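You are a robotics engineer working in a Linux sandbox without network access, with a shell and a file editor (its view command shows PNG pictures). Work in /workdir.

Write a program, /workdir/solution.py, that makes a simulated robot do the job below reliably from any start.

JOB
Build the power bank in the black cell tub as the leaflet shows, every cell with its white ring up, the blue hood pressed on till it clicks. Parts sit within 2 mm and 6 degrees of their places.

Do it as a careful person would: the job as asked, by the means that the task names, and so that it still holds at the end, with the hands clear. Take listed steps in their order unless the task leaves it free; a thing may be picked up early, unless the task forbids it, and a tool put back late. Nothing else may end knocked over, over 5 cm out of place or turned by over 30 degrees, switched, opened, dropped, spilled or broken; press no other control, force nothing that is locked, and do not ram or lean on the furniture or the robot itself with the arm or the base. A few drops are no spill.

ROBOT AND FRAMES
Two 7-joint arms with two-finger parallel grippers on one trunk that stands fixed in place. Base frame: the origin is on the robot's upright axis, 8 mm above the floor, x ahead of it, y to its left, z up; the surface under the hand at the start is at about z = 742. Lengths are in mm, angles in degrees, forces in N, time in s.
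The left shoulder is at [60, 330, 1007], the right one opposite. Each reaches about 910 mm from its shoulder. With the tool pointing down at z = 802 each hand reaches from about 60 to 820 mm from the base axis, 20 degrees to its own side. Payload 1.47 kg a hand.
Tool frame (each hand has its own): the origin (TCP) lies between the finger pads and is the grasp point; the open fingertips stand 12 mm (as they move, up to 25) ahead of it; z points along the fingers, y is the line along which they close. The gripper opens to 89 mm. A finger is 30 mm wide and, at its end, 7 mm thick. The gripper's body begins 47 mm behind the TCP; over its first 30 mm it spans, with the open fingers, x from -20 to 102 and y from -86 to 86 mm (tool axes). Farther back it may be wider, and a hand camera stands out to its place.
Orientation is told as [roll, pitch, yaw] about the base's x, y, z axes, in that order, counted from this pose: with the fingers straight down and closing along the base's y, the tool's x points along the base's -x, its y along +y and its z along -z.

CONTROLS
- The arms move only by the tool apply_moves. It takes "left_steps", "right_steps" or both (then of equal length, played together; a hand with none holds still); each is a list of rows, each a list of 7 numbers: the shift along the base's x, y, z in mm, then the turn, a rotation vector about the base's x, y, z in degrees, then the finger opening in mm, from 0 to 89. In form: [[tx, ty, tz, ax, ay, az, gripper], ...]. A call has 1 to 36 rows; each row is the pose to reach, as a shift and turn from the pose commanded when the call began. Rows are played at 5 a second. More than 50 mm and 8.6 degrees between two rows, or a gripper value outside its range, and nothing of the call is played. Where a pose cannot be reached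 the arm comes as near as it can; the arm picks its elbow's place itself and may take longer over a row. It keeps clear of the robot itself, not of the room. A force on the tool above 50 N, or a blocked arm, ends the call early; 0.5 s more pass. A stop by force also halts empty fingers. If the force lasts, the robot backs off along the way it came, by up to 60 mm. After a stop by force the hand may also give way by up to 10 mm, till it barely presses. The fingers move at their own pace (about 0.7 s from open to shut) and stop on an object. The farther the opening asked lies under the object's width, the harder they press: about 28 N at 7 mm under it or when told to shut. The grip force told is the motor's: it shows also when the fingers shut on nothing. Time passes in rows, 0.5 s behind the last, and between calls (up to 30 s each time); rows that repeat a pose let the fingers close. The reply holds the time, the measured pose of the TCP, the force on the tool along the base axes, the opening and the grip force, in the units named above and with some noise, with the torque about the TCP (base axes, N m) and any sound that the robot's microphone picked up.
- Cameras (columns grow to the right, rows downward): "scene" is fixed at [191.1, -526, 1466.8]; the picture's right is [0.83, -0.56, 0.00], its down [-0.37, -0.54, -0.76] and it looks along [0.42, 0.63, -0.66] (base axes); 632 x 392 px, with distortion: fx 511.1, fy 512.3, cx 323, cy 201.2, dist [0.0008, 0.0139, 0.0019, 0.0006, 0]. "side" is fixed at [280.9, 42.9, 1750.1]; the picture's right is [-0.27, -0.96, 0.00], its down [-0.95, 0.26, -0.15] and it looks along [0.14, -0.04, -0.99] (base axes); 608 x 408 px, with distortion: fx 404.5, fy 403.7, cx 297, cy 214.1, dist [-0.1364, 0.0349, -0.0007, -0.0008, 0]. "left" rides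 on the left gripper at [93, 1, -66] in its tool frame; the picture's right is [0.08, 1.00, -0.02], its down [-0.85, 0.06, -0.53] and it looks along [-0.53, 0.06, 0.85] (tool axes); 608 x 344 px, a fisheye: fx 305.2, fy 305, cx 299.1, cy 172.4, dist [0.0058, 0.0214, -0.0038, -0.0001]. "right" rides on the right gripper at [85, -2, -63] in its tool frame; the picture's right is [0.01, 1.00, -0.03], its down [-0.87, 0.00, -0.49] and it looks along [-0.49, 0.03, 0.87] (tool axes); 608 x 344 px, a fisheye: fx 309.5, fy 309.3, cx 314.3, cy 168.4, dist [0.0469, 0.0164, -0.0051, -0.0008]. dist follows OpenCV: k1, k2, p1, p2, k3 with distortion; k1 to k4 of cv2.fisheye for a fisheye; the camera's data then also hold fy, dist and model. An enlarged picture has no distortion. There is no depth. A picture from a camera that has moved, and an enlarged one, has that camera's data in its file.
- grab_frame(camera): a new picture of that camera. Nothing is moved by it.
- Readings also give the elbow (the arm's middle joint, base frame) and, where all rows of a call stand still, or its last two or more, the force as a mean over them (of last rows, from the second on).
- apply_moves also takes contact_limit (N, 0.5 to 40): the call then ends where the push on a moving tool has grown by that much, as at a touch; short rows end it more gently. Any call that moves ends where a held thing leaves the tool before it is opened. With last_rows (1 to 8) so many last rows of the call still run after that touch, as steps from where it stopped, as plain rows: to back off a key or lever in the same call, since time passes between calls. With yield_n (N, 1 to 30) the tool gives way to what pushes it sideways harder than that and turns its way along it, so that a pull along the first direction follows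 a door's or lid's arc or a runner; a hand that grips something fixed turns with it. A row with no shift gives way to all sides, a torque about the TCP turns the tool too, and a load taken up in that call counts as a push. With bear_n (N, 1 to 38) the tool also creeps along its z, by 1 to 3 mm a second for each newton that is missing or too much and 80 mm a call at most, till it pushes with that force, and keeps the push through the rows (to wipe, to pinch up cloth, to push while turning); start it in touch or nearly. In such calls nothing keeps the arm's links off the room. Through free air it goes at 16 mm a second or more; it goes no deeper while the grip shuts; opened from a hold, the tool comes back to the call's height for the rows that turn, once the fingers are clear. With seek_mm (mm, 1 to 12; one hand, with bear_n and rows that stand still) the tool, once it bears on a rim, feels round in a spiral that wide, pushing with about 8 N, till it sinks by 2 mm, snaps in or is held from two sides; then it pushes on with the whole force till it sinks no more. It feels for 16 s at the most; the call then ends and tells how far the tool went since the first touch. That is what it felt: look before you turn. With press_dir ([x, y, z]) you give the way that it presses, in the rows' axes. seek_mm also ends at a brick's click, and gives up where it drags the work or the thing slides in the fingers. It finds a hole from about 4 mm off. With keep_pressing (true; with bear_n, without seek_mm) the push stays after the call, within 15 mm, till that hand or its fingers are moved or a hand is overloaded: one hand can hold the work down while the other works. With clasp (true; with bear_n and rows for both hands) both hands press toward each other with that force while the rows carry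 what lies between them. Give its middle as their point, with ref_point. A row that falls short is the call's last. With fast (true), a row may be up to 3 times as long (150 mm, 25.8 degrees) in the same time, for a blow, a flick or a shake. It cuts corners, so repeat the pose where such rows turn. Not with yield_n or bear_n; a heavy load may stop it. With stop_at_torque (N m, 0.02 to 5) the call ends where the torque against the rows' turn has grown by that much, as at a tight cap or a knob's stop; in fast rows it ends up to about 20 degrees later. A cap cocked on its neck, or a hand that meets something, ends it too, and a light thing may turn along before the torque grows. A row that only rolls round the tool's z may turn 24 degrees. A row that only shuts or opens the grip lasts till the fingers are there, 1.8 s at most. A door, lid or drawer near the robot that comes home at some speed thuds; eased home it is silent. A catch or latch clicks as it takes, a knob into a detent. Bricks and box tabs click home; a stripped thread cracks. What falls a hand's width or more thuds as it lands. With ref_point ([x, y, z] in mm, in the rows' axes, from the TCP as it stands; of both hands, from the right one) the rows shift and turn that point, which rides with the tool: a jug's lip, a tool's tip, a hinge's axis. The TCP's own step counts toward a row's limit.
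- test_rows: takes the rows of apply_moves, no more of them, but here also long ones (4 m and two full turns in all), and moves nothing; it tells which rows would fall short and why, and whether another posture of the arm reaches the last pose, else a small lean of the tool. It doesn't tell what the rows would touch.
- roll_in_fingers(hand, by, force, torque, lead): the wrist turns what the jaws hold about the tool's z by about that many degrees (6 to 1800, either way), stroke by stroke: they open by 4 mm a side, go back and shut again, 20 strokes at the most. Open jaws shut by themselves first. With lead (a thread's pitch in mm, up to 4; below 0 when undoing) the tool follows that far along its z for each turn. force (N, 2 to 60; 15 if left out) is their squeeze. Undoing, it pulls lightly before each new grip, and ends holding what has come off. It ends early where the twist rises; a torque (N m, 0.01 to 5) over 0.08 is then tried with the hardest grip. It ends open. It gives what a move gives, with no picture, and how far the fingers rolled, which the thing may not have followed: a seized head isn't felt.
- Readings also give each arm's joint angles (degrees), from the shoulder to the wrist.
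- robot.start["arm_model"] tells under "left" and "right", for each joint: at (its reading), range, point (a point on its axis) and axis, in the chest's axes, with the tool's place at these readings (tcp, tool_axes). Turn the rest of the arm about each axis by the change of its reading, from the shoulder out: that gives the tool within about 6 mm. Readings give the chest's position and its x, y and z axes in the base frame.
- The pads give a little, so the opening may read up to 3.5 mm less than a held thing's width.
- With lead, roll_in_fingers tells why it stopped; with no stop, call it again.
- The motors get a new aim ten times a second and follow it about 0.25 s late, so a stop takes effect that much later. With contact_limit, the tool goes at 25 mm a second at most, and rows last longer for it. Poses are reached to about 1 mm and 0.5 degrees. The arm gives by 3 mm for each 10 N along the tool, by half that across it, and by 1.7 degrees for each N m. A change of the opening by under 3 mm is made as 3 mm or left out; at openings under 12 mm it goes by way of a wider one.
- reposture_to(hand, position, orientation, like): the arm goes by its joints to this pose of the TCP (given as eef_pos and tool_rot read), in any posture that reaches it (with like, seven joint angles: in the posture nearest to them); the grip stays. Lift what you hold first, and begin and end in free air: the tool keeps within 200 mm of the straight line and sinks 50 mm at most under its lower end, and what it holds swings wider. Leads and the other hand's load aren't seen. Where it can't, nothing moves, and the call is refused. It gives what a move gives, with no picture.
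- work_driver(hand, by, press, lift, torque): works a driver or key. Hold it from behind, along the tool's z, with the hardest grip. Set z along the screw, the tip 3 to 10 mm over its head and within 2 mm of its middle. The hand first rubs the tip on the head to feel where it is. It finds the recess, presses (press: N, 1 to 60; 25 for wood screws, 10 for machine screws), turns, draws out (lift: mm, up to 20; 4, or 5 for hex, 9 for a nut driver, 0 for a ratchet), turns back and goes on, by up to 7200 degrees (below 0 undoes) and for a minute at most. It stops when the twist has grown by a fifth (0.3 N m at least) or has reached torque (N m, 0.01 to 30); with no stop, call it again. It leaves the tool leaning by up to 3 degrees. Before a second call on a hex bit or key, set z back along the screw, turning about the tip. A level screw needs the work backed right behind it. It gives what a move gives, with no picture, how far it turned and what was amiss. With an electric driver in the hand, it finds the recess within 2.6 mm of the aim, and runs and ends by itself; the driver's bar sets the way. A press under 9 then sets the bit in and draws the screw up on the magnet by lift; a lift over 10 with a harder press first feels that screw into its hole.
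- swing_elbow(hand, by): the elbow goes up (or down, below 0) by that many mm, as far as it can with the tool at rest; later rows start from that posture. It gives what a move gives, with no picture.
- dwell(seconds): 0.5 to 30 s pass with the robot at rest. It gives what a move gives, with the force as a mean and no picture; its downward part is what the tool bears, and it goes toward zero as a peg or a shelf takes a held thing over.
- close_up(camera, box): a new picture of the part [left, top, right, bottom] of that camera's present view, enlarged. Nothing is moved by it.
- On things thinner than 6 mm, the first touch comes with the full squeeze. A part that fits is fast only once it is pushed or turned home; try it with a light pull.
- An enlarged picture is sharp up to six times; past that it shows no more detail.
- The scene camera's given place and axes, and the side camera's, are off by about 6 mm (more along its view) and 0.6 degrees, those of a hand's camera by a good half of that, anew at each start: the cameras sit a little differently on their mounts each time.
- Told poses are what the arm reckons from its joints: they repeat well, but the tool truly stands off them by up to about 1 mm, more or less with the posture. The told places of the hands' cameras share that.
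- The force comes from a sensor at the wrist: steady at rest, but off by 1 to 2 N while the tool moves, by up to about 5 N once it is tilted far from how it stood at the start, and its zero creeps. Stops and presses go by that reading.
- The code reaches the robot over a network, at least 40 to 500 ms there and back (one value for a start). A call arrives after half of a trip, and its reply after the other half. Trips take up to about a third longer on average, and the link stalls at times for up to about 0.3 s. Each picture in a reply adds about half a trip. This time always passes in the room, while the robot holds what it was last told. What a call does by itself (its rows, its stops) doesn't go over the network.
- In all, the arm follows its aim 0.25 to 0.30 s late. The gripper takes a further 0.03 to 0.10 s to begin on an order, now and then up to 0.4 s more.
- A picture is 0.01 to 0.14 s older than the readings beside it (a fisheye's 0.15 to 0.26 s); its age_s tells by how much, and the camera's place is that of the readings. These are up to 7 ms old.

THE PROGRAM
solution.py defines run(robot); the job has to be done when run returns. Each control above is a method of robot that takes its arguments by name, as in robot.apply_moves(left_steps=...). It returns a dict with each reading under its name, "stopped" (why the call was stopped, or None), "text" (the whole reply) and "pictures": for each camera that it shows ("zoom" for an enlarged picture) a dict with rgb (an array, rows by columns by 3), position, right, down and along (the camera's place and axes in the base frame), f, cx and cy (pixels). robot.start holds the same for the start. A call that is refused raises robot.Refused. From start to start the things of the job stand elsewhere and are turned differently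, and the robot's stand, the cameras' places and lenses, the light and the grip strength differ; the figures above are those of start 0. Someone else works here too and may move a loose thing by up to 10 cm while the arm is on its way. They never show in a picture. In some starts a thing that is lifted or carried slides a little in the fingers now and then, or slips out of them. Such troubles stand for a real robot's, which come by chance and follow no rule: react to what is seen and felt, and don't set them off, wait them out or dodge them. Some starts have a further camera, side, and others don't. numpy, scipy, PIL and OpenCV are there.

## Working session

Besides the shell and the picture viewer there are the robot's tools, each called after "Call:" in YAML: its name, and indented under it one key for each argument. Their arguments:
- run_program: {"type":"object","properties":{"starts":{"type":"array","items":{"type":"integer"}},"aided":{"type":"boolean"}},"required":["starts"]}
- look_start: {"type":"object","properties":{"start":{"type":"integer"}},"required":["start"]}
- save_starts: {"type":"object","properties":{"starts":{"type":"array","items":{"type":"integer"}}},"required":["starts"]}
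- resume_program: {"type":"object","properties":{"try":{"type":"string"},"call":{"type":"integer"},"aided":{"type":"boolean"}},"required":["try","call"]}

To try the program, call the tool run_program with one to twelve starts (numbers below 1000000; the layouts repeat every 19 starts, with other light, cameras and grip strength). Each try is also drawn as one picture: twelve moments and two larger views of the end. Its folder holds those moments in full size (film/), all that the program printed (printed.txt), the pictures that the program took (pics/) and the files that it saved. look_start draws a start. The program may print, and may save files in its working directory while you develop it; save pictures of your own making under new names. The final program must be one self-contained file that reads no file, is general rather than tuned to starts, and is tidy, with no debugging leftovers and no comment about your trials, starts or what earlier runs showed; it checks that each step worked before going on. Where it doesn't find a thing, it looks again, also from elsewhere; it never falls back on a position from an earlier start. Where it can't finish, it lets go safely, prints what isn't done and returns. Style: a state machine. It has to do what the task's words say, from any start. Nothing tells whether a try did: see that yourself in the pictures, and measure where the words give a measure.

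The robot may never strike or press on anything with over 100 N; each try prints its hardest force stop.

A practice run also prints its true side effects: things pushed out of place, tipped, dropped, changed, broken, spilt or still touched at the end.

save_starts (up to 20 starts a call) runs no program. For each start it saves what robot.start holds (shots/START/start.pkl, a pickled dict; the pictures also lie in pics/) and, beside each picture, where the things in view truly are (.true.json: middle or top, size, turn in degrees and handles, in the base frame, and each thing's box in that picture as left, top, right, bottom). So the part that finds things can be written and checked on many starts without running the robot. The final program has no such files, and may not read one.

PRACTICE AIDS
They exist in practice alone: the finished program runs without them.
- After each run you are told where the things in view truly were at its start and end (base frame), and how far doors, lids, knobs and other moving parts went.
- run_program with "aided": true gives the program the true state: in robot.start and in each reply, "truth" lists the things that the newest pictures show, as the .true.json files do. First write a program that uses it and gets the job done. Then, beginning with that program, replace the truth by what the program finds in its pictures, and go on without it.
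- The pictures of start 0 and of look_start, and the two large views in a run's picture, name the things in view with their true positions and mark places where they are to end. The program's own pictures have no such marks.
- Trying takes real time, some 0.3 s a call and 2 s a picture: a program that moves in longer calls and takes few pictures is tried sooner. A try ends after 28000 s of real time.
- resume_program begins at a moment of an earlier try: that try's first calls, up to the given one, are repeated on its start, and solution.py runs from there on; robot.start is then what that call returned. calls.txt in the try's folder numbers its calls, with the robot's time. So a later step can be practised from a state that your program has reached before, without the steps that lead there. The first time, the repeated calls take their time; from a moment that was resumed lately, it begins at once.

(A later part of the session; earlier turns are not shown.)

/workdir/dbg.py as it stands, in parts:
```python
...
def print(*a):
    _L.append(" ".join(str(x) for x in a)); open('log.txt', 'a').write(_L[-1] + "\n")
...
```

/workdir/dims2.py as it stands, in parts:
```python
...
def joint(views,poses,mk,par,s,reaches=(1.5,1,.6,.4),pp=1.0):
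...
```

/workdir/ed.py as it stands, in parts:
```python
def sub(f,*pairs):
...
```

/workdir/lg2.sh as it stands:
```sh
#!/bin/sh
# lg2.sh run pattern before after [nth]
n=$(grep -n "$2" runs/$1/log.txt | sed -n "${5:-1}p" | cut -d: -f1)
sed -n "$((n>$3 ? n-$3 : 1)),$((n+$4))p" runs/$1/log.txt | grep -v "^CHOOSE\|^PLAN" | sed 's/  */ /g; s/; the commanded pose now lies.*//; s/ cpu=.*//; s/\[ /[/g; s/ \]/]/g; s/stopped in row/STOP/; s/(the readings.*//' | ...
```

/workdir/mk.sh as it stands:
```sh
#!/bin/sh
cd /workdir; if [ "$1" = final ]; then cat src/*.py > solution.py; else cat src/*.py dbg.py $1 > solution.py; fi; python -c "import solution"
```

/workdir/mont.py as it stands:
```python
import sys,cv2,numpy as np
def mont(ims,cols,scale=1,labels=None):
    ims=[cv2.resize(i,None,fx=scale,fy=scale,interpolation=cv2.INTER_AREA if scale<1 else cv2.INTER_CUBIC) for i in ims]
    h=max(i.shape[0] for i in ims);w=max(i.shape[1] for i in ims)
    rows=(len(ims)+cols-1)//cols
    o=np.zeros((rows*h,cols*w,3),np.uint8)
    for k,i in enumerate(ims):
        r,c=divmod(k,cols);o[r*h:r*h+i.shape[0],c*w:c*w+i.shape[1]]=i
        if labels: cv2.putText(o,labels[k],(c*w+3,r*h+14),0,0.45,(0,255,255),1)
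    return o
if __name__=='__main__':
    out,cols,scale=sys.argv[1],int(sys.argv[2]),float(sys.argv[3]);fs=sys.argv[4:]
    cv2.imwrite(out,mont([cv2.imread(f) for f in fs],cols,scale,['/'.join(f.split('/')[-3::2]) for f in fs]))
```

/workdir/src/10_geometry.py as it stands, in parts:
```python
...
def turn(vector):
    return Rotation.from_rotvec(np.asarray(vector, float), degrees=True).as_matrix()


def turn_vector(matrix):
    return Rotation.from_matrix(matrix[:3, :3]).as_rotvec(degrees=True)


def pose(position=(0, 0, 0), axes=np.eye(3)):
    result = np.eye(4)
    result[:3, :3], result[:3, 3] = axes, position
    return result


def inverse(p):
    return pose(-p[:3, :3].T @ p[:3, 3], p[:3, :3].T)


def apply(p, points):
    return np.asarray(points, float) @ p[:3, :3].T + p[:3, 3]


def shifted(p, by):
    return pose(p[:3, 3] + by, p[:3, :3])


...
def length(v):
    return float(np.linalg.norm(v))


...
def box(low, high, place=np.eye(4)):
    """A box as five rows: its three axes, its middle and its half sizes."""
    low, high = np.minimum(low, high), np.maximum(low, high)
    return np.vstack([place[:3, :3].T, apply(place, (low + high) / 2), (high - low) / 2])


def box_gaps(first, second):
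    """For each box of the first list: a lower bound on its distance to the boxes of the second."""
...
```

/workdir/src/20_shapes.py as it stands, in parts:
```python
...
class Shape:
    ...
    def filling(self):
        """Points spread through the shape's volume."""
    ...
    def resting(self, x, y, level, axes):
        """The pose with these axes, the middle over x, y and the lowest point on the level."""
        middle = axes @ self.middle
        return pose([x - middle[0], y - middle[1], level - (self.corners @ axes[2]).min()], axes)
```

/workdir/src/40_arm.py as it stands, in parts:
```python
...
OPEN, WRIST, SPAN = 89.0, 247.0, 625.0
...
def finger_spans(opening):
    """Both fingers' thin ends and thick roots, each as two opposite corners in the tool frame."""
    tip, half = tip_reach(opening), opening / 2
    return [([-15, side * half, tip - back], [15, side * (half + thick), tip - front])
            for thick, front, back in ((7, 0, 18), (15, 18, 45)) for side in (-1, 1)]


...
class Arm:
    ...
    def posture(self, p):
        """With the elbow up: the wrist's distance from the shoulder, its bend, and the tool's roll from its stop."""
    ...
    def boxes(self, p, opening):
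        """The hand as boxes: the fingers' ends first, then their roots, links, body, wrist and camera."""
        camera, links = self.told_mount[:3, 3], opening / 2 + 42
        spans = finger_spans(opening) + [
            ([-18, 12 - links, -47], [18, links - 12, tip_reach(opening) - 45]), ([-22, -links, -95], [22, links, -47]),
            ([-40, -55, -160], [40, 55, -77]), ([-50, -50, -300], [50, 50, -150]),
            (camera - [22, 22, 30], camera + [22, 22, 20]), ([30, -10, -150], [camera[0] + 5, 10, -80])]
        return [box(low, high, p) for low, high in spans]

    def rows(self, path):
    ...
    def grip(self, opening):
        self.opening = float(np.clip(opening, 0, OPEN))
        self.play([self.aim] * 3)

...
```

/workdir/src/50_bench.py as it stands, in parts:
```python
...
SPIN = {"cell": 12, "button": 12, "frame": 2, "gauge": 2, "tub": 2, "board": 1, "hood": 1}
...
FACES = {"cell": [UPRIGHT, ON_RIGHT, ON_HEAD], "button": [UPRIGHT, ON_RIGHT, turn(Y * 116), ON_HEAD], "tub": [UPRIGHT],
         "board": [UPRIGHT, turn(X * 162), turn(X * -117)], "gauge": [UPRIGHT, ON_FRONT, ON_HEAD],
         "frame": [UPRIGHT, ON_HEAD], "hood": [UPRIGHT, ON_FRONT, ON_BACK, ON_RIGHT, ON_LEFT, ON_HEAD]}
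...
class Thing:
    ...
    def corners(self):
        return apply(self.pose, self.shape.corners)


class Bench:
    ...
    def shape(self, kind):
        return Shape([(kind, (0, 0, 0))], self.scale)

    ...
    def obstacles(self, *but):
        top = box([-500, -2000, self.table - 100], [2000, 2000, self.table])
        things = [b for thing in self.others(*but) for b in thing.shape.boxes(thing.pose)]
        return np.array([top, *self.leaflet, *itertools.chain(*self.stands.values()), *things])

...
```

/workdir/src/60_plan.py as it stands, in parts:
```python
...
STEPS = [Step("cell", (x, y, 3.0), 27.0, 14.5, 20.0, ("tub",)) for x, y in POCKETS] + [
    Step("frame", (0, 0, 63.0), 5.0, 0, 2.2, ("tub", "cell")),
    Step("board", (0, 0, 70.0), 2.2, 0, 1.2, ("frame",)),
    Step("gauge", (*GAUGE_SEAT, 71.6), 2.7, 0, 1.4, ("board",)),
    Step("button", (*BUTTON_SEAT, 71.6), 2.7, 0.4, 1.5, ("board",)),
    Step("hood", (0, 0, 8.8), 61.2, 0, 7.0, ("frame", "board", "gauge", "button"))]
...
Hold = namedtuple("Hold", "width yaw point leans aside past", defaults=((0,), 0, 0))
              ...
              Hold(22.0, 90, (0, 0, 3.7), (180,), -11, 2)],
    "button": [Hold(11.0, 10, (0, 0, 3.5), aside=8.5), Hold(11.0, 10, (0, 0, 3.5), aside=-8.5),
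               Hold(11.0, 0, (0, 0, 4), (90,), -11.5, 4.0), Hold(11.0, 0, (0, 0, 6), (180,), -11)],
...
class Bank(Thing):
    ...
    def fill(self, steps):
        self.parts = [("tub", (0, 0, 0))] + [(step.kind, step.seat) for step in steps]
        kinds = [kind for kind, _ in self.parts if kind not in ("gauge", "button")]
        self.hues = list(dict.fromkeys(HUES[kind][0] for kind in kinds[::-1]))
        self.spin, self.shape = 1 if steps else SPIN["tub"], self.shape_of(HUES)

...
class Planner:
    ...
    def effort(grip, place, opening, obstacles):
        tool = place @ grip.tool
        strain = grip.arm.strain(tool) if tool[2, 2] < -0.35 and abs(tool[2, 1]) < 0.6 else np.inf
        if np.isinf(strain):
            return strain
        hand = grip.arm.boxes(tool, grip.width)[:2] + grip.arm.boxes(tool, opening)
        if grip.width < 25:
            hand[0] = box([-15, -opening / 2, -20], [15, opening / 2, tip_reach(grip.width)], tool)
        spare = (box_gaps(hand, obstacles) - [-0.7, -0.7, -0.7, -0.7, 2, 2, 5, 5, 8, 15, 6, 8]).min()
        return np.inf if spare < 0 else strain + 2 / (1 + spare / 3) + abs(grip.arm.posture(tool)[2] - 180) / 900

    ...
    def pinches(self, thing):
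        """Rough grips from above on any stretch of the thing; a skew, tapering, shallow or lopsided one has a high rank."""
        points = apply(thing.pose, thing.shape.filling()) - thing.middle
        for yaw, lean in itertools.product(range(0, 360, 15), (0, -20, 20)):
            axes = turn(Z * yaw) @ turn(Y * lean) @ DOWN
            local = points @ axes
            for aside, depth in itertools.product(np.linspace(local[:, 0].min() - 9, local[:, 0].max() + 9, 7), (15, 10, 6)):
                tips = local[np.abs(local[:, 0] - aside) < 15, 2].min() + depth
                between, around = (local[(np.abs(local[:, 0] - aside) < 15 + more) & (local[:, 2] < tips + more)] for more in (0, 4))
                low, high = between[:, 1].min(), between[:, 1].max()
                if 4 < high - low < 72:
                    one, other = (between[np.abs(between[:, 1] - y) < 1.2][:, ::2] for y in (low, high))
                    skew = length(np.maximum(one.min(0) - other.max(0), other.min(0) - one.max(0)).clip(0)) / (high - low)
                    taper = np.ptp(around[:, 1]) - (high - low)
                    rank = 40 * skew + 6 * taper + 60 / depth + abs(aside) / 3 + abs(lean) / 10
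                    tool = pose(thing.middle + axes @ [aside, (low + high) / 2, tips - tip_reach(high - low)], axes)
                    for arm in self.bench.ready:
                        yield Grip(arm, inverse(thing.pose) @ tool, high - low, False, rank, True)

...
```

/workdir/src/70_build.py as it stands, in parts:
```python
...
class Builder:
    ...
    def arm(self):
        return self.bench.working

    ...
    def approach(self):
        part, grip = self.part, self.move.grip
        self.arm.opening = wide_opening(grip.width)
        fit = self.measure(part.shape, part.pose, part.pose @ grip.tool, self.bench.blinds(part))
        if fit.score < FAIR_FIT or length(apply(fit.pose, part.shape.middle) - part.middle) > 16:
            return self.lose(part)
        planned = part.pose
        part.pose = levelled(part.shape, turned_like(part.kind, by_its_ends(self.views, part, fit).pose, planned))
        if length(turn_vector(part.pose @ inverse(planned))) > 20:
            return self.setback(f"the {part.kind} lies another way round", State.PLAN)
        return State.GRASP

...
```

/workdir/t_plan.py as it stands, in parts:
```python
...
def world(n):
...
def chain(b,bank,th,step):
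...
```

```bash
cd /workdir && sed -n 430,470p runs/032_start30/log.txt | sed 's/  */ /g; s/; the commanded pose now lies.*//; s/ cpu=.*//; s/\[ /[/g; s/ \]/]/g; s/stopped in row/STOP/; s/(the readings.*//' | cut -c1-190; echo ------; sed -n 525,565p runs/032_start25/log.txt | sed 's/  */ /g; s/; the commanded pose now lies.*//; s/ cpu=.*//; s/\[ /[/g; s/ \]/]/g; s/stopped in row/STOP/; s/(the readings.*//' | cut -c1-190
```

```text
 joint 1.00 [416.64 -232.69 764.35] axis [-0.49 0.87 0.04] yaw -60.68
GRASP button right t=825
 mv [0.44 -0.15 0.23] [-0.05 0.32 -0.05] F [0.1 0.3 0.3] w 20.7 
 mv [0.24 -0.15 0.03] [-0.05 0.32 -0.05] F [-0.1 0.6 0.3] w 20.7 4 
 mv [0.22 -0.23 0.13] [-0.05 0.29 -0.04] F [0. 0.6 0.4] w 10.4 
 mv [0.44 -0.35 0.03] [-0.04 0.09 0.05] F [-0.2 0.6 -0.3] w 10.4 
SET_DOWN button right t=832
 mv [0.07 0.58 -0.09] [-0.01 -0. -0.09] F [-0.2 -0.4 0.4] w 10.4 
 v100 hold 0.92 76 [0.26 0.22 0.25] [-1.23 -0.28 0.18]
 hold [0.3 0.2 0.2] [0. -1.2 -0.3] tilt 29 true-est [-0.3 -0.9 -0.5] tilt 30
 mv [-0.03 0.09 -0.29] [-0.14 -0.11 0.05] F [0. -0.3 0.4] w 10.4 5 
 mv [0.07 0.09 3.91] [-0.14 -0.11 0.05] F [0. -0.5 1.] w 10.4 3 STOP 8 (right hand): touch
 mv [0. 0. 0.] [-0. -0. 0.] F [-0.2 -0.1 0.6] w 15.2 
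 mv [0. 0.4 -0.3] [0. 0. 0.1] F [0. -0.5 -0.1] w 15.2 
PLAN button right t=846
EXAMINE button right t=846
 v101 exa 0.96 227
 v102 exa 0.96 227
 hyp 0.96 227 [660. -139. 764.] [-0.01 -0.02 1.]
 hyp 0.95 229 [660. -139. 764.] [-0. -0. 1.]
 hyp 0.86 231 [660. -139. 761.] [0. 0. -1.]
 hyp 0.63 244 [661. -136. 761.] [0.02 0.9 -0.44]
 EXAMINED [660.49 -138.7 764.19] axis [-0. -0. 1.] true-est [0.5 -1.3 -0.2] tilt 0
PLAN button right t=865
 right w10 final True [652. -140. 787.] lean [0. -0.] yaw -172 strain 0.0 [536. -160. 856.] lean [0. -0.] yaw -153 strain 0.0
APPROACH button right t=865
 v103 loc 0.81 114 [0.16 -0.17 -0.23] [0.01 0.01 4.56]
 v104 loc 0.94 119 [-0.59 0.04 0.3] [0.02 -0.01 6.05]
 joint 0.86 [660.78 -138.8 759.26] axis [0. -0. 1.] yaw -176.09
GRASP button right t=876
 mv [0.24 -0.11 -0.13] [-0.08 -0.11 0.09] F [0.2 0.8 0.4] w 21.3 
 mv [0.34 -0.01 -0.43] [-0.1 -0.01 0.09] F [0.1 0.5 0.2] w 21.3 4 
 mv [0.3 0.3 1.73] [-0.09 -0.01 0.08] F [0.2 0.5 0.5] w 8.7 stops so far: 1, the hardest at 50 N STOP 2 (right hand): the force on the tool passed its limit at 50 N 
Setback: STOP 2 (right hand): the force on the tool passed its limit at 50 N 
RECOVER button right t=881
PLAN button right t=888
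 right w10 final True [653. -136. 788.] lean [0. 0.] yaw 158 strain 1.0 [536. -152. 856.] lean [0. -0.] yaw 147 strain 0.0
APPROACH button right t=888
 v105 loc 0.82 114 [-0.61 0.33 -0.47] [0.01 0.01 2.16]
 v106 loc 0.80 118 [-0.09 0.07 -0.01] [-0.02 -0.01 8.37]
 joint 0.82 [660.19 -138.46 758.94] axis [0. 0. 1.] yaw -30.84
------
 v134 rec button[512. -188.] 1.00 86
 done [0, 1, 2, 3, 4, 5, 6, 7, 8] lost []
PLAN button right t=932
EXAMINE button right t=932
 v135 exa 0.99 261
 v136 exa 0.99 261
 hyp 0.99 261 [513. -190. 754.] [-0.98 -0.19 0.03]
 hyp 0.98 260 [513. -190. 754.] [-0.98 -0.18 0.03]
 hyp 0.98 260 [513. -190. 754.] [-0.98 -0.18 0.03]
 hyp 0.95 261 [513. -190. 754.] [-0.98 -0.2 0.03]
 EXAMINED [512.67 -189.73 754.24] axis [-0.98 -0.19 0.03] true-est [-0.7 0.7 -1.2] tilt 90
PLAN button right t=945
 left w10 final False [504. -191. 775.] lean [-0. 2.] yaw 11 strain 0.6 [661. -90. 767.] lean [-0. -62.] yaw 180 strain 0.2
APPROACH button left t=801
 v137 loc 1.00 132 [0.68 0.55 -2.55] [0.01 -0.03 -0.33]
 v138 loc 1.00 126 [-1.14 0.17 1.87] [0. -0.01 0.31]
 joint 1.00 [518.64 -187.82 752.81] axis [-0.98 -0.19 0.03] yaw 11.05
GRASP button left t=973
 mv [0.29 -0.16 -0.05] [-0.02 0.1 -0.21] F [0.5 1.1 0.3] w 21.7 
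 mv [0.49 0.04 0.15] [-0.02 0.1 -0.21] F [0.5 1.1 0.5] w 21.7 4 
 mv [0.39 0.03 0.22] [-0.02 0.08 -0.17] F [0.4 0.9 0.6] w 10.5 
 mv [0.09 0.24 -0.35] [-0.02 0.1 -0.21] F [0.5 0.9 0.4] w 10.5 
SET_DOWN button left t=980
 mv [-0.52 0.71 -0.91] [0.08 0.1 -0.08] F [0.4 0.9 0.1] w 10.5 
 mv [-0.48 -1.94 12.] [-0.23 0.1 -0.09] F [-1.7 1.5 -1.6] w 10.5 the left wrist leant on something, up to 39 N stops so far: 1 STOP 36 (left hand): the arm was blocked; 
Setback: STOP 36 (left hand): the arm was blocked; the commanded pose is now the measured one
RECOVER button left t=990
PLAN button left t=994
 left w10 final False [504. -191. 774.] lean [-0. 0.] yaw 11 strain 0.5 [458. -72. 767.] lean [54. -31.] yaw -120 strain 0.7
SET_DOWN button left t=994
 mv [0.4 0.15 0.35] [0.02 0.05 0.04] F [-1.7 1.7 -1.6] w 10.5 stops so far: 1
 mv [0.1 0.35 -1.05] [0.02 0.05 -0.06] F [-1.6 1.5 -1.4] w 10.5 stops so far: 1
 mv [0.21 0.2 -0.] [-0.04 0.13 0.23] F [-1.6 0.7 -1.] w 10.5 stops so far: 1
 v139 hold 0.91 78 [-0.2 -1.16 -0.68] [0.26 -0.11 0.01]
 hold [-1.1 0.4 -0.7] [0. 0.3 0.] tilt 28 true-est [-0.9 -0. -0.4] tilt 28
 mv [-0.03 0.03 -0.14] [0.19 -0.02 0.16] F [-1.6 0.7 -0.8] w 10.5 5 stops so far: 1
 mv [-0.33 -0.27 3.06] [0.19 -0.02 0.16] F [-1.5 0.6 -0.1] w 10.5 3 stops so far: 1 STOP 9 (left hand): touch
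 mv [0. 0.1 0.1] [-0.49 -0.04 -0.03] F [-1.7 0.6 -0.8] w 15.2 stops so far: 1
 mv [0.1 0.05 0.05] [-0.24 -0.02 -0.01] F [-1.7 0.5 -1.1] w 15.2 stops so far: 1
PLAN button left t=1018
EXAMINE button left t=1018
```

```bash
cd /workdir && cat off.py | head -60; grep -h "scale" runs/032_start{25,27,30}/log.txt | cut -c1-40; grep -l "passed its limit" runs/*/log.txt; python - <<'E'
import cv2, numpy as np
ims=[cv2.imread(f'runs/032_start30/v{n}.jpg') for n in (103,104,105,106)]
ims=[cv2.resize(i,(450,450)) for i in ims]
cv2.imwrite('/tmp/m.png',np.hstack(ims))
E
```

```text
import sys,pickle,time,glob,json
for _f in sorted(glob.glob('/workdir/src/*.py')): exec(compile(open(_f).read(),_f,'exec'))
from mont import mont
np.set_printoptions(suppress=True,linewidth=170,precision=2)
def pic(f):
    d=json.load(open(f[:-4]+'.json')); d={k:np.array(v) if isinstance(v,list) else v for k,v in d.items()}; d['rgb']=cv2.imread(f)[...,::-1]; return d
def told(f): p=pic(f); return View(p,Arm.told_camera(p))
def draw(v,sh,P,gam=.8,im=None):
    if im is None: im=(255*(np.clip(v.rgb[...,::-1],0,255)/255)**gam).astype(np.uint8).copy()
    if P is None: return im
    e=visible_edges(v,sh,P)
    if len(e.points)==0: return im
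    g,c=match_edges(v,e,4)
    for p,gg,k in zip(e.pixels,g,c): cv2.circle(im,tuple(int(t) for t in np.rint(p*16)),22,(0,255,0) if k>.2 and abs(gg)<2 else (0,0,255),-1,cv2.LINE_AA,4)
    return im
def show(ims,cols=3,sc=.7,labels=None): cv2.imwrite('/tmp/m.png',mont(ims,cols,sc,labels))
def _prism(d): p=Prism.__new__(Prism); p.__dict__.update({'facing':0,**d}); return p
def load(run,n):
    tag,pic,cam,tool,bl,sh,guess,P=pickle.load(open(f'/workdir/runs/{run}/v{n:03d}.pkl','rb'))
    pic['rgb']=cv2.imdecode(pic['rgb'],1); v=View(pic,cam,[(_prism(p),w) for p,w in bl]); v.tool=tool
    S=Shape.__new__(Shape); S.__dict__.update(sh); S.prisms=[_prism(p) for p in S.prisms]; S.marks=[(*m,range(99))[:4] for m in S.marks]
    return v,S,guess,P
def pairs(run):
    L=open(f'/workdir/runs/{run}/log.txt').read().splitlines(); out=[]; s=1
    for i,l in enumerate(L):
        w=l.split()
        if w and w[0]=='scale': s=float(w[1])
        if w and w[0].isupper() and 't=' in l: state,kind,arm=w[:3]
        if w and w[0]=='joint' and L[i-1].split()[0][0]=='v' and L[i-2].split()[0][0]=='v': out.append((state,kind,arm,s,int(L[i-2].split()[0][1:]),int(L[i-1].split()[0][1:])))
    return out
  scale 0.9525 table 741.6 [('left', arr
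  scale 0.9500 table 747.1 [('left', arr
  scale 0.9411 table 758.0 [('left', arr
runs/018_start1/log.txt
runs/019_start2/log.txt
runs/032_start27/log.txt
runs/032_start30/log.txt
```

View /tmp/m.png

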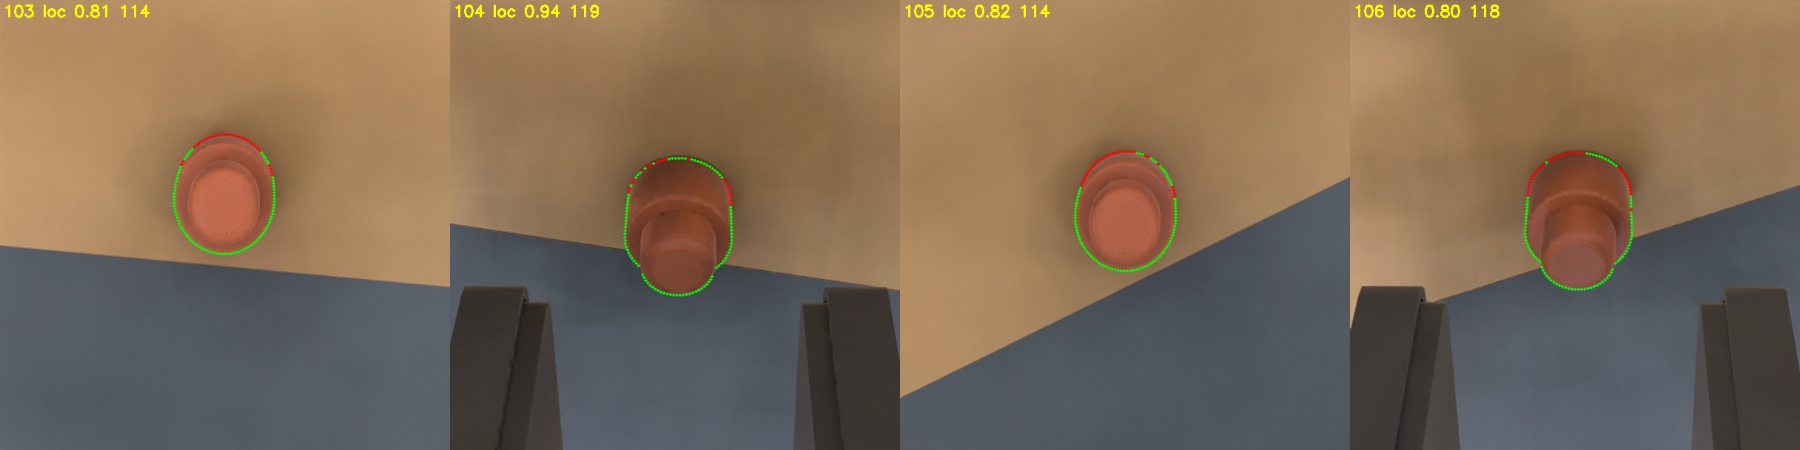

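```bash
cd /workdir && W=170 ./lg2.sh 018_start1 'passed its limit' 6 1;  W=170 ./lg2.sh 019_start2 'passed its limit' 6 1; grep -h "didn't get\|met something" runs/0[23]*/log.txt | sort | uniq -c; python - <<'E'
import cv2, numpy as np
ims=[cv2.imread(f'runs/032_start27/v{n}.jpg') for n in (115,116,117,118,119,120,121,122)]
ims=[cv2.resize(i,(400,400)) for i in ims]
cv2.imwrite('/tmp/m.png',np.vstack([np.hstack(ims[:4]),np.hstack(ims[4:])]))
E
```

```text
Setback: the arm fell short
RECOVER board left t=336
 left w6 final True [522. -146. 786.] lean [0. -0.] yaw 65 strain 0.2 [403. -36. 843.] lean [-0. -0.] yaw -117 strain 0.0
 v28 under 0.00 0
 v29 under 0.00 0
 mv [8.7 1.6 18.65] [5.04 -1.74 0.84] F [-0.3 0. 0.2] w 5.7 stops so far: 1, the hardest at 53 N STOP 11 (left hand): the force on the tool passed its limit at 53 N 
Setback: STOP 11 (left hand): the force on the tool passed its limit at 53 N 
 v81 loc 1.00 118 [0.11 -0.03 -0.13] [0. 0.01 -0.74]
 v82 loc 0.99 125 [-0.64 -0.22 -0.34] [0.02 0.02 -0.21]
 joint 1.00 [422.41 -135.17 771.9] axis [-0. -0. 1.] yaw -5.04
GRASP button right t=537
 mv [0.29 0.17 0.01] [-0. -0.1 -0.04] F [0. 0.2 -0.2] w 17.8 
 mv [0.49 0.37 -0.09] [-0. -0.1 -0.04] F [0. 0.2 -0.4] w 17.8 4 
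 mv [-0.46 0.83 1.02] [-0. -0.09 -0.03] F [0. 0.2 -0.6] w 0.0 stops so far: 1, the hardest at 50 N STOP 2 (right hand): the force on the tool passed its limit at 50 N 
Setback: STOP 2 (right hand): the force on the tool passed its limit at 50 N 
      1 Not done: button, hood - the fingers met something on their way to the button
      1 Setback: the fingers didn't get the frame
     15 Setback: the fingers met something on their way to the button
```

View /tmp/m.png

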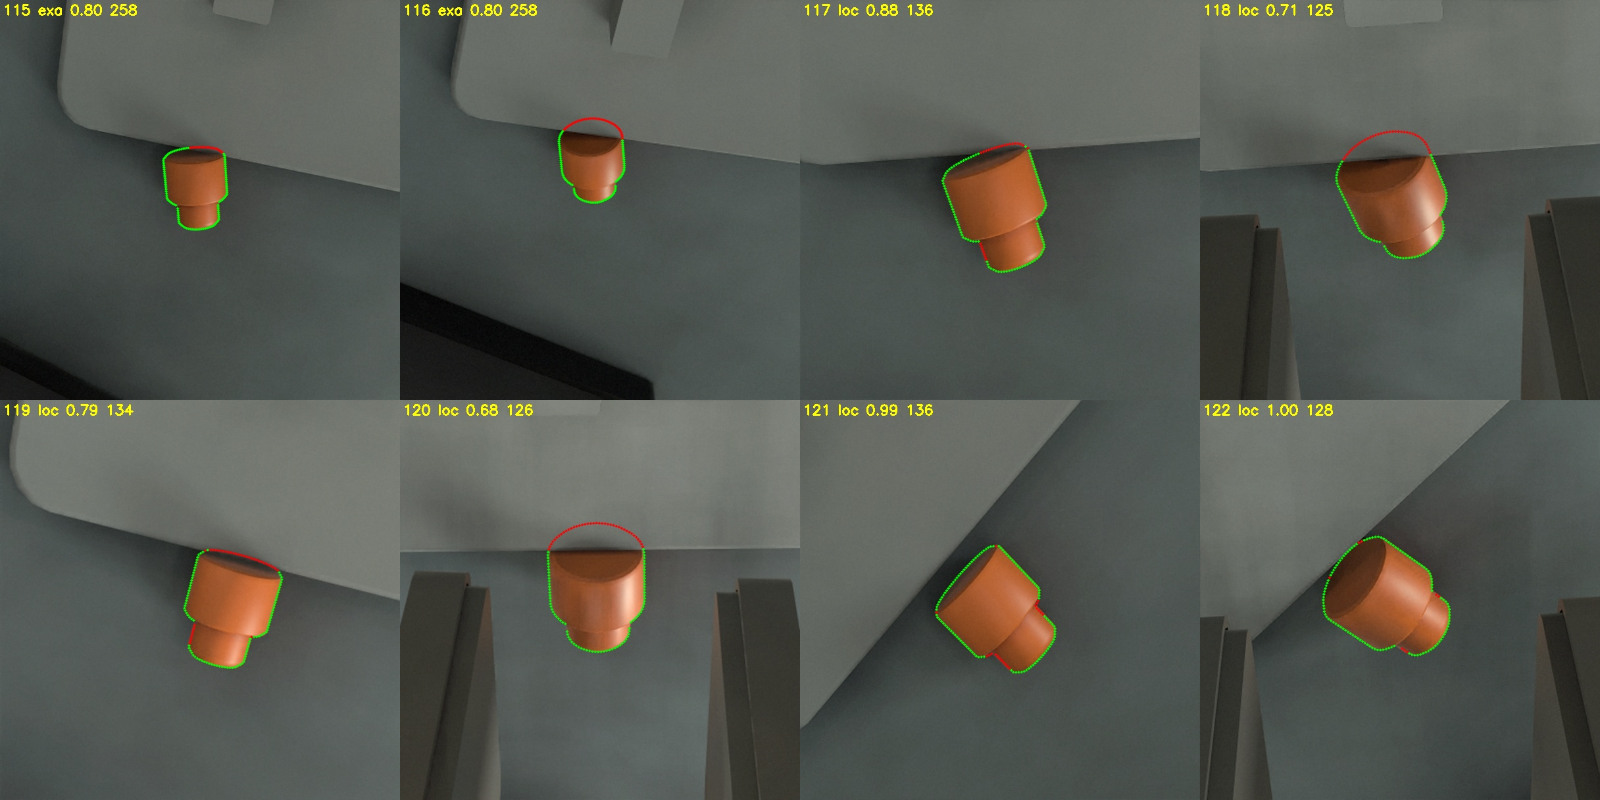

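```bash
cd /workdir && python - <<'E'
import glob,re
for kind in ('button','gauge'):
  print(kind)
  for f in sorted(glob.glob('runs/02[4-9]*/log.txt')+glob.glob('runs/03*/log.txt')):
    L=open(f).read().splitlines(); out=[]
    for i,l in enumerate(L):
        if l.startswith('INSERT '+kind):
            j=i+1; z=None
            while L[j].startswith('  '):
                m=re.match(r'\s+mv \[([^\]]*)\] \[.*w ([\d.]+) (\d+)',L[j])
                if m: z=m.group(1).split()[2]+('T' if 'touch' in L[j] else '')
                j+=1
            out.append(z)
        if l.startswith('RESULT '+kind): out.append('R'+re.sub(r' +',' ',l.split(kind)[1].split(']')[0])+']')
    if out: print(' ',f[5:-8],*out)
E
```

```text
button
  025_start12 1.89 3.82T 1.88 R [-0.39 0.94 0.27]
  025_start13 0.25 R [-0.55 -1.58 -0.16]
  025_start14 3.91T 3.88T 3.73 4.05T 4.24T 3.86 3.5T 4.31T 4.03 4.07T 3.9T 3.92 4.16T 4.81T 5.22T 4.82 5.22T 5.22T 5.42T 5.26T 5.25T 5.36T 5.32T 5.11T 5.11T 5.43T 0.8 R [-0.25 0.03 0.61]
  025_start7 0.94 R [-0.09 -1.54 -0.24]
  025_start8 0.54 R [-1.35 -0.1 0.93]
  027_start16 -0.25 R [-1.68 0.58 -0.24]
  027_start18 0.76 R [-0.49 -1.21 -0.4 ]
  027_start9 0.88 R [-0.19 -0.21 -0.52]
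  030_start0 0.09 R [ 0.39 0.17 -0.18]
  030_start1 0.31 R [ 0.24 0.11 -0.07]
  030_start2 0.77 R [-0.54 0.18 0.18]
  030_start3 0.65 R [-1.69 -0.77 -0.92]
  031_start14 0.57 R [-0.56 0.71 -0.45]
  031_start23 0.63 R [ 0.02 0.28 -0.39]
  032_start25 0.81 R [-0.28 -0.02 -0.37]
  032_start26 0.6 R [-0.92 -0.55 0.36]
  032_start27 0.68 R [-1.33 -0.23 0.11]
  032_start29 0.13 R [-0.14 -0.59 -0.47]
  032_start30 0.77 R [-0.19 0.1 -0.57]
  032_start31 0.85 R [-1.31 0.78 0.11]
gauge
  025_start12 -0.58 R [0.03 0.19 0.07]
  025_start13 0.09 R [ 0.12 -0.87 -0.12]
  025_start14 0.51T R [ 0.62 -0.27 -0.15]
  025_start7 0.09 R [-0.15 -0.1 -0.04]
  025_start8 -0.04 R [ 0.4 0.41 -0.11]
  027_start16 0.57T R [0.46 0.29 0.45]
  027_start18 0.06 R [-0.29 0.78 0.03]
  027_start9 0.19 R [0.34 0.99 0.07]
  030_start0 -0.29 R [-0.25 0.21 0.49]
  030_start1 0.52T R [0.03 0.33 1.35]
  030_start17 0.28 R [-0.88 -0.23 -0.26]
  030_start2 -0.25 R [-0.59 0.47 -0.55]
  030_start3 -0.36 R [0.23 1.2 0.13]
  031_start14 4.72T 1.42 R [0.24 0.14 2.2 ]
  031_start23 0.18 R [-0.74 0.73 0.6 ]
  032_start25 0.24T R [ 0.82 -0.12 0.21]
  032_start26 0.95T R [ 0.08 -0.08 0.36]
  032_start27 0.3 R [ 0.17 -0.34 -0.02]
  032_start29 0.12 R [-0.99 0.78 -0.42]
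  032_start30 0.34 R [ 0.22 -0.34 0.75]
  032_start31 -0.4 R [-0.18 0.14 0.1 ]
```

```bash
cd /workdir && ls runs/032_start27 | grep -v "^v[0-9]"; cat summ.py | head -30; grep -A8 "^CHECK button" runs/032_start27/log.txt runs/032_start31/log.txt runs/030_start3/log.txt | cut -c1-170 | sed 's/  */ /g'
```

```text
calls.txt
film
film.png
log.txt
pics
printed.txt
solution.py
import json,pickle,glob,numpy as np
for s in range(19):
    d=pickle.load(open(f'shots/{s}/start.pkl','rb'))
    T={}
    for f in glob.glob(f'shots/{s}/pics/*.true.json'):
        for t in json.load(open(f))['things']:
            T[(t['name'],tuple(t['centre']))]=t
    print(s,d['left_eef_pos'],d['right_eef_pos'],d['right_tool_rot'],np.round(d['pictures']['scene']['position']))
    o=[]
    for k,t in sorted(T.items()):
        if 'round cell' in t['name']: o.append((t['tilt'])); sz=t['size'],t['foot_top_z']; continue
        print('   ',t['name'].split()[-1],*[int(v) for v in t['centre']],'|',*[int(v) for v in t['size']],'|',int(t['yaw']),t['tilt'],end=';')
    print('\n   cells',o,sz)
print(d.keys()); print(d['text']); print(d['arm_model'])
runs/032_start27/log.txt:CHECK button right t=1398 cpu=151 [33. 14. 14.]
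runs/032_start27/log.txt- v138 loc 0.88 72 [-0.7 1.1 1.65] [ 0. 0.02 -0.1 ]
runs/032_start27/log.txt- v139 loc 0.97 77 [-0.49 -1.05 -0.44] [-0.01 -0. -1.9 ]
runs/032_start27/log.txt- joint 0.93 [402.03 32.08 815.43] axis [0. 0. 1.] yaw 56.60
runs/032_start27/log.txt- STRAY 0.33
runs/032_start27/log.txt-RESULT button [-1.33 -0.23 0.11] [0. 0. 0.]
runs/032_start27/log.txt-PLAN button right t=1403 cpu=152 [31. 1. 14.]
runs/032_start27/log.txt-EXAMINE hood right t=1403 cpu=152 [31. 1. 14.]
runs/032_start27/log.txt- v140 exa 0.89 441
--
runs/032_start31/log.txt:CHECK button left t=782 cpu=68 [22. 18. -1.]
runs/032_start31/log.txt- v110 loc 0.93 67 [-1.26 0.39 0.4 ] [0.01 0.01 4.9 ]
runs/032_start31/log.txt- v111 loc 0.93 72 [-0.2 0.32 0.1 ] [ 0.01 -0. -0.82]
runs/032_start31/log.txt- joint 0.94 [548.36 139.47 810.44] axis [ 0. -0. 1.] yaw 66.13
runs/032_start31/log.txt- STRAY 0.83
runs/032_start31/log.txt-RESULT button [-1.31 0.78 0.11] [0. 0. 0.]
runs/032_start31/log.txt-PLAN button left t=787 cpu=69 [18. 14. -4.]
runs/032_start31/log.txt-EXAMINE hood left t=787 cpu=69 [18. 14. -4.]
runs/032_start31/log.txt- v112 exa 0.84 443
--
runs/030_start3/log.txt:CHECK button right t=895 cpu=104 [31. 31. -2.]
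runs/030_start3/log.txt- v106 loc 0.97 65 [-1.38 -1.48 0.06] [-0. 0. 3.66]
runs/030_start3/log.txt- v107 loc 0.99 75 [-0.08 0.5 0.54] [ 0.01 0.01 -1.28]
runs/030_start3/log.txt- joint 0.98 [583.28 -40.64 809.64] axis [ 0. -0. 1.] yaw -63.16
runs/030_start3/log.txt- STRAY 0.41
runs/030_start3/log.txt-RESULT button [-1.69 -0.77 -0.92] [-0. 0. -0.]
runs/030_start3/log.txt-PLAN button right t=900 cpu=105 [35. 27. -0.]
runs/030_start3/log.txt-EXAMINE hood right t=900 cpu=105 [35. 27. -0.]
runs/030_start3/log.txt- v108 exa 0.82 445
```

```bash
cd /workdir && grep -n "9[89][0-9]\.\|" runs/032_start25/calls.txt | awk -F: '{print}' | grep -E " 9(7[5-9]|8[0-9]|9[0-5])\.[0-9]" | cut -c1-200; head -5 runs/032_start25/calls.txt | cut -c1-200; ls runs/032_start25/film; grep -n "joint\|EXAMINED" runs/032_start25/log.txt | tail -22 | cut -c1-120; grep -l "leant" runs/*/log.txt
```

```text
638:638 975.4 s apply_moves
639:639 977.0 s apply_moves
640:640 978.5 s apply_moves
641:641 979.9 s apply_moves
642:642 981.2 s apply_moves
643:643 982.2 s swing_elbow
644:644 982.4 s test_rows
645:645 990.2 s apply_moves
646:646 993.9 s apply_moves
1 0.8 s apply_moves
2 2.5 s swing_elbow
3 2.7 s test_rows
4 6.9 s apply_moves
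5 7.1 s test_rows
00_0s.png
01_41s.png
02_94s.png
03_132s.png
04_190s.png
05_298s.png
06_428s.png
07_667s.png
08_783s.png
09_917s.png
10_1146s.png
11_1299s.png
445:   joint 0.87 [551.24  87.61 748.08] axis [0.86 0.5  0.  ] yaw -59.88
468:  EXAMINED [465.75 -60.37 746.38] axis [ 0. -0.  1.] true-est [ 0.3  0.4 -1.4] tilt 0
474:   joint 1.00 [465.57 -60.09 742.61] axis [ 0. -0.  1.] yaw 59.82
483:   joint 0.83 [386.67 -47.29 742.86] axis [ 0. -0.  1.] yaw 22.28
495:   joint 0.81 [381.7  -58.28 811.01] axis [ 0. -0.  1.] yaw 22.21
506:  EXAMINED [ 603.34 -173.53  761.21] axis [0. 0. 1.] true-est [-0.3  0.5 -0.2] tilt 0
512:   joint 1.00 [ 602.8  -173.36  755.16] axis [0. 0. 1.] yaw -1.77
535:  EXAMINED [ 512.67 -189.73  754.24] axis [-0.98 -0.19  0.03] true-est [-0.7  0.7 -1.2] tilt 90
541:   joint 1.00 [ 518.64 -187.82  752.81] axis [-0.98 -0.19  0.03] yaw 11.05
572:  EXAMINED [461.84 -63.78 747.56] axis [-0. -0.  1.] true-est [ 0.2 -0.2  0.4] tilt 0
578:   joint 1.00 [461.63 -63.94 741.94] axis [ 0. -0.  1.] yaw -26.76
587:   joint 0.82 [386.47 -46.94 742.41] axis [ 0. -0.  1.] yaw 22.29
599:   joint 1.00 [402.83 -47.43 810.32] axis [-0.  0.  1.] yaw -126.21
610:  EXAMINED [625.47 117.18 764.95] axis [ 0.81  0.59 -0.  ] true-est [-0.5 -0.2  0.1] tilt 90
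616:   joint 0.76 [597.05  95.63 765.32] axis [ 0.81  0.59 -0.  ] yaw 126.36
639:  EXAMINED [630.16 119.88 765.14] axis [-0. -1.  0.] true-est [-0.2  0.1 -0.1] tilt 90
645:   joint 0.53 [630.13 154.28 765.88] axis [-0.01 -1.   -0.  ] yaw 179.60
652:   joint 0.84 [630.07 154.32 765.77] axis [-0. -1. -0.] yaw -0.28
674:  EXAMINED [629.84 121.1  777.04] axis [ 0. -0.  1.] true-est [ 0.2 -0.1 -0. ] tilt 0
680:   joint 0.92 [629.7  120.91 741.73] axis [-0. -0.  1.] yaw 179.96
689:   joint 0.94 [386.11 -47.5  743.34] axis [-0.  0.  1.] yaw 22.16
702:   joint 0.82 [386.83 -47.46 750.31] axis [-0.  0.  1.] yaw 22.36
runs/032_start25/log.txt
```

View /workdir/runs/032_start25/film.png

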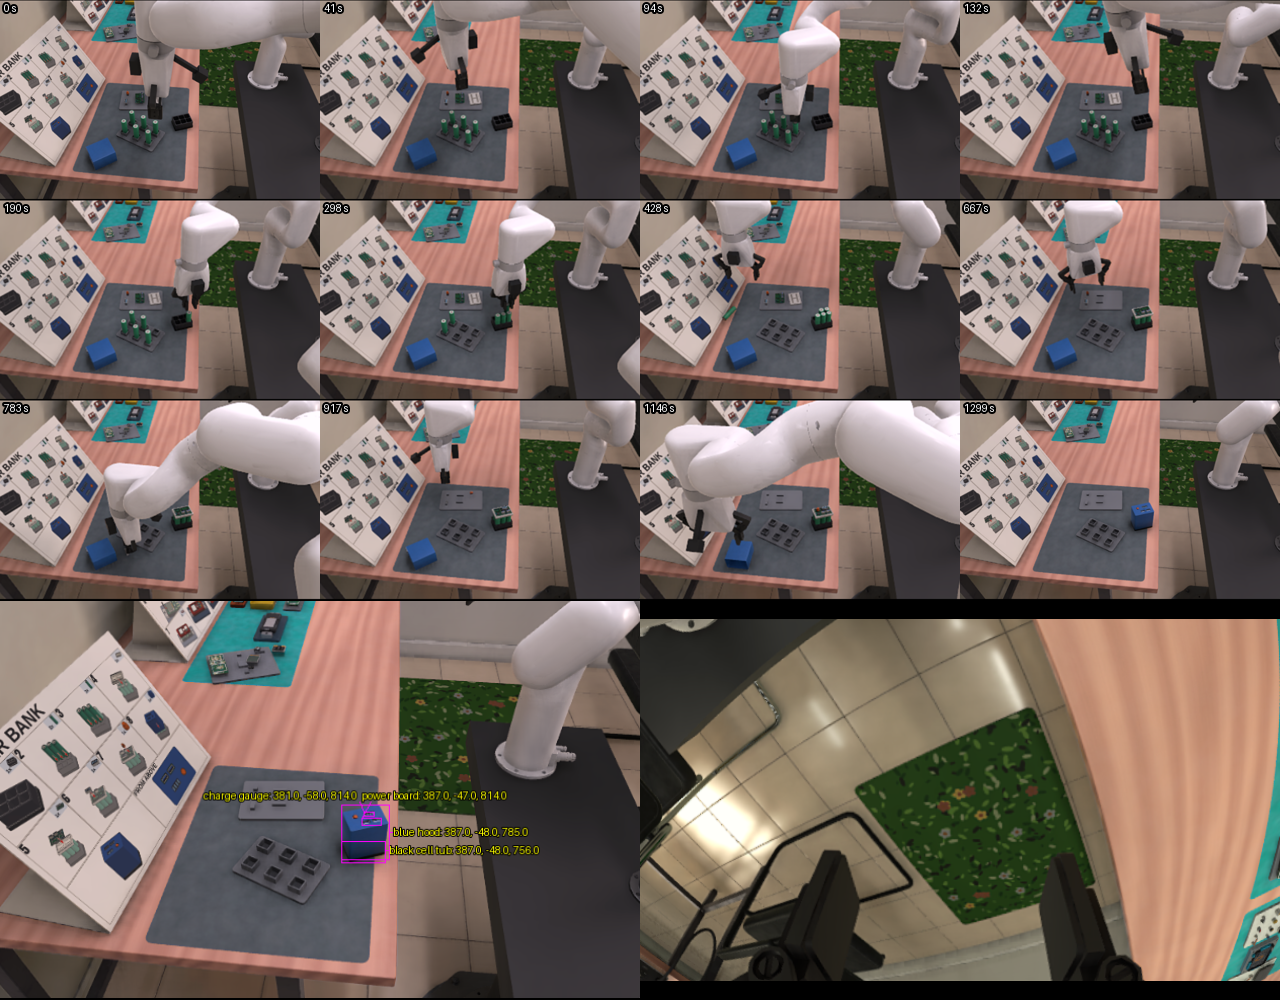

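```bash
cd /workdir && cat ed.py && cp -r src old/src_032 && python - <<'E'
from ed import sub
sub('40', '''        """The hand as boxes: the fingers' ends first, then their roots, links, body, wrist and camera."""''',
 '''        """The hand as boxes: the fingers' ends first, then their roots, links, body, wrist, camera and wrist joint."""''',
 '''        return [box(low, high, p) for low, high in spans]
''', '''        joint = p @ pose(-WRIST * Z, turn(-Z * self.posture(p)[2]))
        return [box(low, high, p) for low, high in spans] + [box([25, -100, -48], [125, 100, 42], joint)]
''')
sub('60', '''        hand = grip.arm.boxes(tool, grip.width)[:2] + grip.arm.boxes(tool, opening)
''', '''        hand = [box(*span, tool) for span in finger_spans(grip.width)[:2]] + grip.arm.boxes(tool, opening)
''', '8, 15, 6, 8]', '8, 15, 6, 8, 15]',
 '''        points = apply(thing.pose, thing.shape.filling()) - thing.middle
''', '''        points = apply(thing.pose, thing.shape.filling()) - thing.middle
        depths = (15, 10, 6) if SPIN[thing.kind] <= 2 else thing.shape.half[0] + np.array([7, 4.5, 3.2])
''', '7), (15, 10, 6)):', '7), depths):',
 'Hold(11.0, 10, (0, 0, 3.5), aside=8.5), Hold(11.0, 10, (0, 0, 3.5), aside=-8.5)', 'Hold(11.0, 10, (0, 0, 2.8), aside=8.5), Hold(11.0, 10, (0, 0, 2.8), aside=-8.5)',
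 '2.7, 0.4, 1.5, ("board",))', '2.7, 0.7, 1.7, ("board",))')
sub('70', '''        if length(turn_vector(part.pose @ inverse(planned))) > 20:
''', '''        over_table = part.corners[:, 2].min() - self.bench.table
        part.pose = shifted(part.pose, -Z * over_table / 2 * (abs(over_table) < 2.5))
        if length(turn_vector(part.pose @ inverse(planned))) > 20:
''')
E
./mk.sh; cat t_plan.py; (timeout 500 python t_plan.py 6 > /tmp/p6.txt & timeout 500 python t_plan.py 2 > /tmp/p2.txt; wait); cut -c1-200 /tmp/p6.txt /tmp/p2.txt
```

```text
def sub(f,*pairs):
    import glob
    f=glob.glob(f'/workdir/src/{f}*.py')[0] if f[0].isdigit() else '/workdir/'+f
    s=open(f).read()
    for a,b in zip(pairs[::2],pairs[1::2]):
        if isinstance(a,tuple):
            i=s.index(a[0]); j=s.index(a[1],i+1) if a[1] else len(s); s=s[:i]+b+s[j:]
        else:
            assert a in s,(f,a); s=s.replace(a,b)
    open(f,'w').write(s)
from off import *
class R:
    start=pickle.load(open('shots/0/start.pkl','rb'))
def truth(n):
    o={}
    for f in sorted(glob.glob(f'shots/{n}/pics/*.true.json')):
        j=json.load(open(f)); j=j if isinstance(j,list) else j['things']
        for t in j: o[t['name'],tuple(t['centre'])]=t
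    return list(o.values())
def world(n):
    T=truth(n); g=lambda k:[t for t in T if t['name'].endswith(k)]
    b=Bench(R); b.ready=b.arms; b.working=b.arms[0]
    b.measure_rack(np.array([[*t['centre'][:2],t['foot_top_z'][1]] for t in g('round cell')]))
    for k,name in (('frame','contact frame'),('board','power board'),('gauge','charge gauge'),('button','push button'),('hood','blue hood')):
        t=g(name)[0]; sh=b.shape(k); b.things.append(Thing(k,sh,sh.resting(*t['centre'][:2],t['foot_top_z'][0],turn(Z*t['yaw'])@(ON_FRONT if k=='hood' else UPRIGHT))))
    t=g('cell tub')[0]; P=pose([*t['centre'][:2],b.table],turn(Z*t['yaw'])); bank=Bank(min((P@s for s in spins('tub')),key=lambda p:p[0,1]),b.scale,b.table); b.things.append(bank)
    frame,board,gauge,button=b.things[6:10]
    b.note_rest(board,gauge,button)
    b.outline=[t.middle[:2] for t in b.things]
    for t in g('leaflet')[:1]:
        a=turn(Z*(t['yaw']+90))@turn(Y*34); c=np.array(t['centre']); f=c-a[:,2]*(c[2]-b.table)/a[2,2]
        b.leaflet=[box([0,-240,-100],[250,240,350],pose(f,a))]; b.outline+=[(f+s*200*a[:,1])[:2] for s in (-1,1)]
    return b,bank
def chain(b,bank,th,step):
    pl=Planner(b); o=''
    for k in range(6):
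        if abs(th.pose[2,2])<.9: th.pose=turned_like(th.kind,th.pose,pose(axes=ON_RIGHT))
        m=pl.plan(th,shifted(bank.seat(step),Z*step.release),0)
        m=m or pl.clearing(th,0)
        if m is None: return o+'X'
        o+='P' if m.grip.rough else str(m.grip.rank)
        if m.final: return o
        f=m.end
        if levelled(th.shape,f,1)[2,:3].__abs__().max()<.9999 and th.kind in SELF_RIGHTING and f[2,2]>(-.6 if th.kind!="board" else -.3): f=pose(f[:3,3],turn(swing(f[:3,2],Z))@f[:3,:3]) if th.kind in('frame','board') else levelled(th.shape,f,44)
        th.pose=th.shape.resting(*apply(m.end,th.shape.middle)[:2],b.table,f[:3,:3]); b.working=m.grip.arm
    return o+'L'
if __name__=='__main__':
    rng=np.random.default_rng(1)
    for n in map(int,sys.argv[1:]):
        b,bank=world(n); o=[]; t0=time.time()
        for i,step in enumerate(STEPS):
            th=min([t for t in b.things if t.kind==step.kind],key=lambda t:length(t.middle-bank.middle)); home=th.middle
            if i==10: break
            r=[chain(b,bank,th,step)]
            if i in (7,8,9):
                for face in FACES[th.kind]:
                    for _ in range(100):
                        xy=(home+(bank.middle-home)*rng.random()+rng.normal(0,30,3))[:2]
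                        th.pose=th.shape.resting(*xy,b.table,turn(Z*rng.random()*360)@face)
                        if box_gaps(th.shape.boxes(th.pose),b.obstacles(th)[1:]).min()>1: break
                    gap=box_gaps(th.shape.boxes(th.pose),b.obstacles(th)[1:]).min(); r.append(chain(b,bank,th,step).replace('X','X%.0f'%gap))
            o.append(step.kind[:2]+':'+','.join(r)); b.things.remove(th); bank.fill(STEPS[:i+1])
        print(n,*o,'%.0fs'%(time.time()-t0),flush=True)
6 ce:0 ce:0 ce:0 ce:0 ce:0 ce:0 fr:0 bo:0,P0,PP310,20 ga:0,P0,110,P2110 bu:1,1,PPPPPPL,P20,320 107s
2 ce:0 ce:0 ce:0 ce:0 ce:0 ce:0 fr:0 bo:0,0,10,P20 ga:0,0,P10,210 bu:0,0,P21,P21,321 68s
```

```bash
cd /workdir && cat > t_btn.py <<'E'
from t_plan import *
import sys
rng=np.random.default_rng(2)
for n in map(int,sys.argv[1:]):
    b,bank=world(n); t0=time.time(); o=[]
    for i,step in enumerate(STEPS[:10]):
        th=min([t for t in b.things if t.kind==step.kind],key=lambda t:length(t.middle-bank.middle)); home=th.middle
        if i in (8,9):
            for face in [FACES[th.kind][1]]*2:
                for _ in range(100):
                    xy=(home+(bank.middle-home)*rng.random()+rng.normal(0,30,3))[:2]
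                    th.pose=th.shape.resting(*xy,b.table,turn(Z*rng.random()*360)@face)
                    if box_gaps(th.shape.boxes(th.pose),b.obstacles(th)[1:]).min()>1: break
                o.append(chain(b,bank,th,step))
        b.things.remove(th); bank.fill(STEPS[:i+1])
    print(n,*o,'%.0fs'%(time.time()-t0),flush=True)
E
(timeout 560 python t_btn.py 6 0 1 2 3 4 5 7 8 > /tmp/p6.txt & timeout 560 python t_btn.py 9 10 11 12 13 14 15 16 17 18 > /tmp/p2.txt; wait); cut -c1-200 /tmp/p6.txt /tmp/p2.txt
```

```text
6 P110 P110 PPPPPPL P220 83s
0 110 10 20 P20 29s
1 P10 110 P20 P20 41s
2 10 P10 21 P21 29s
3 110 10 220 220 32s
4 P10 P10 20 20 25s
5 P10 P10 P20 P20 40s
7 10 10 P220 P20 41s
8 P10 P10 220 X 34s
9 P10 110 P20 20 35s
10 110 P10 220 220 38s
11 P10 P10 220 P20 37s
12 10 P10 20 220 28s
13 P10 P10 P20 P20 46s
14 10 P110 P20 20 33s
15 110 P10 20 P20 32s
16 X P10 220 P20 37s
17 P10 P10 21 X 28s
18 10 P10 P20 20 29s
```

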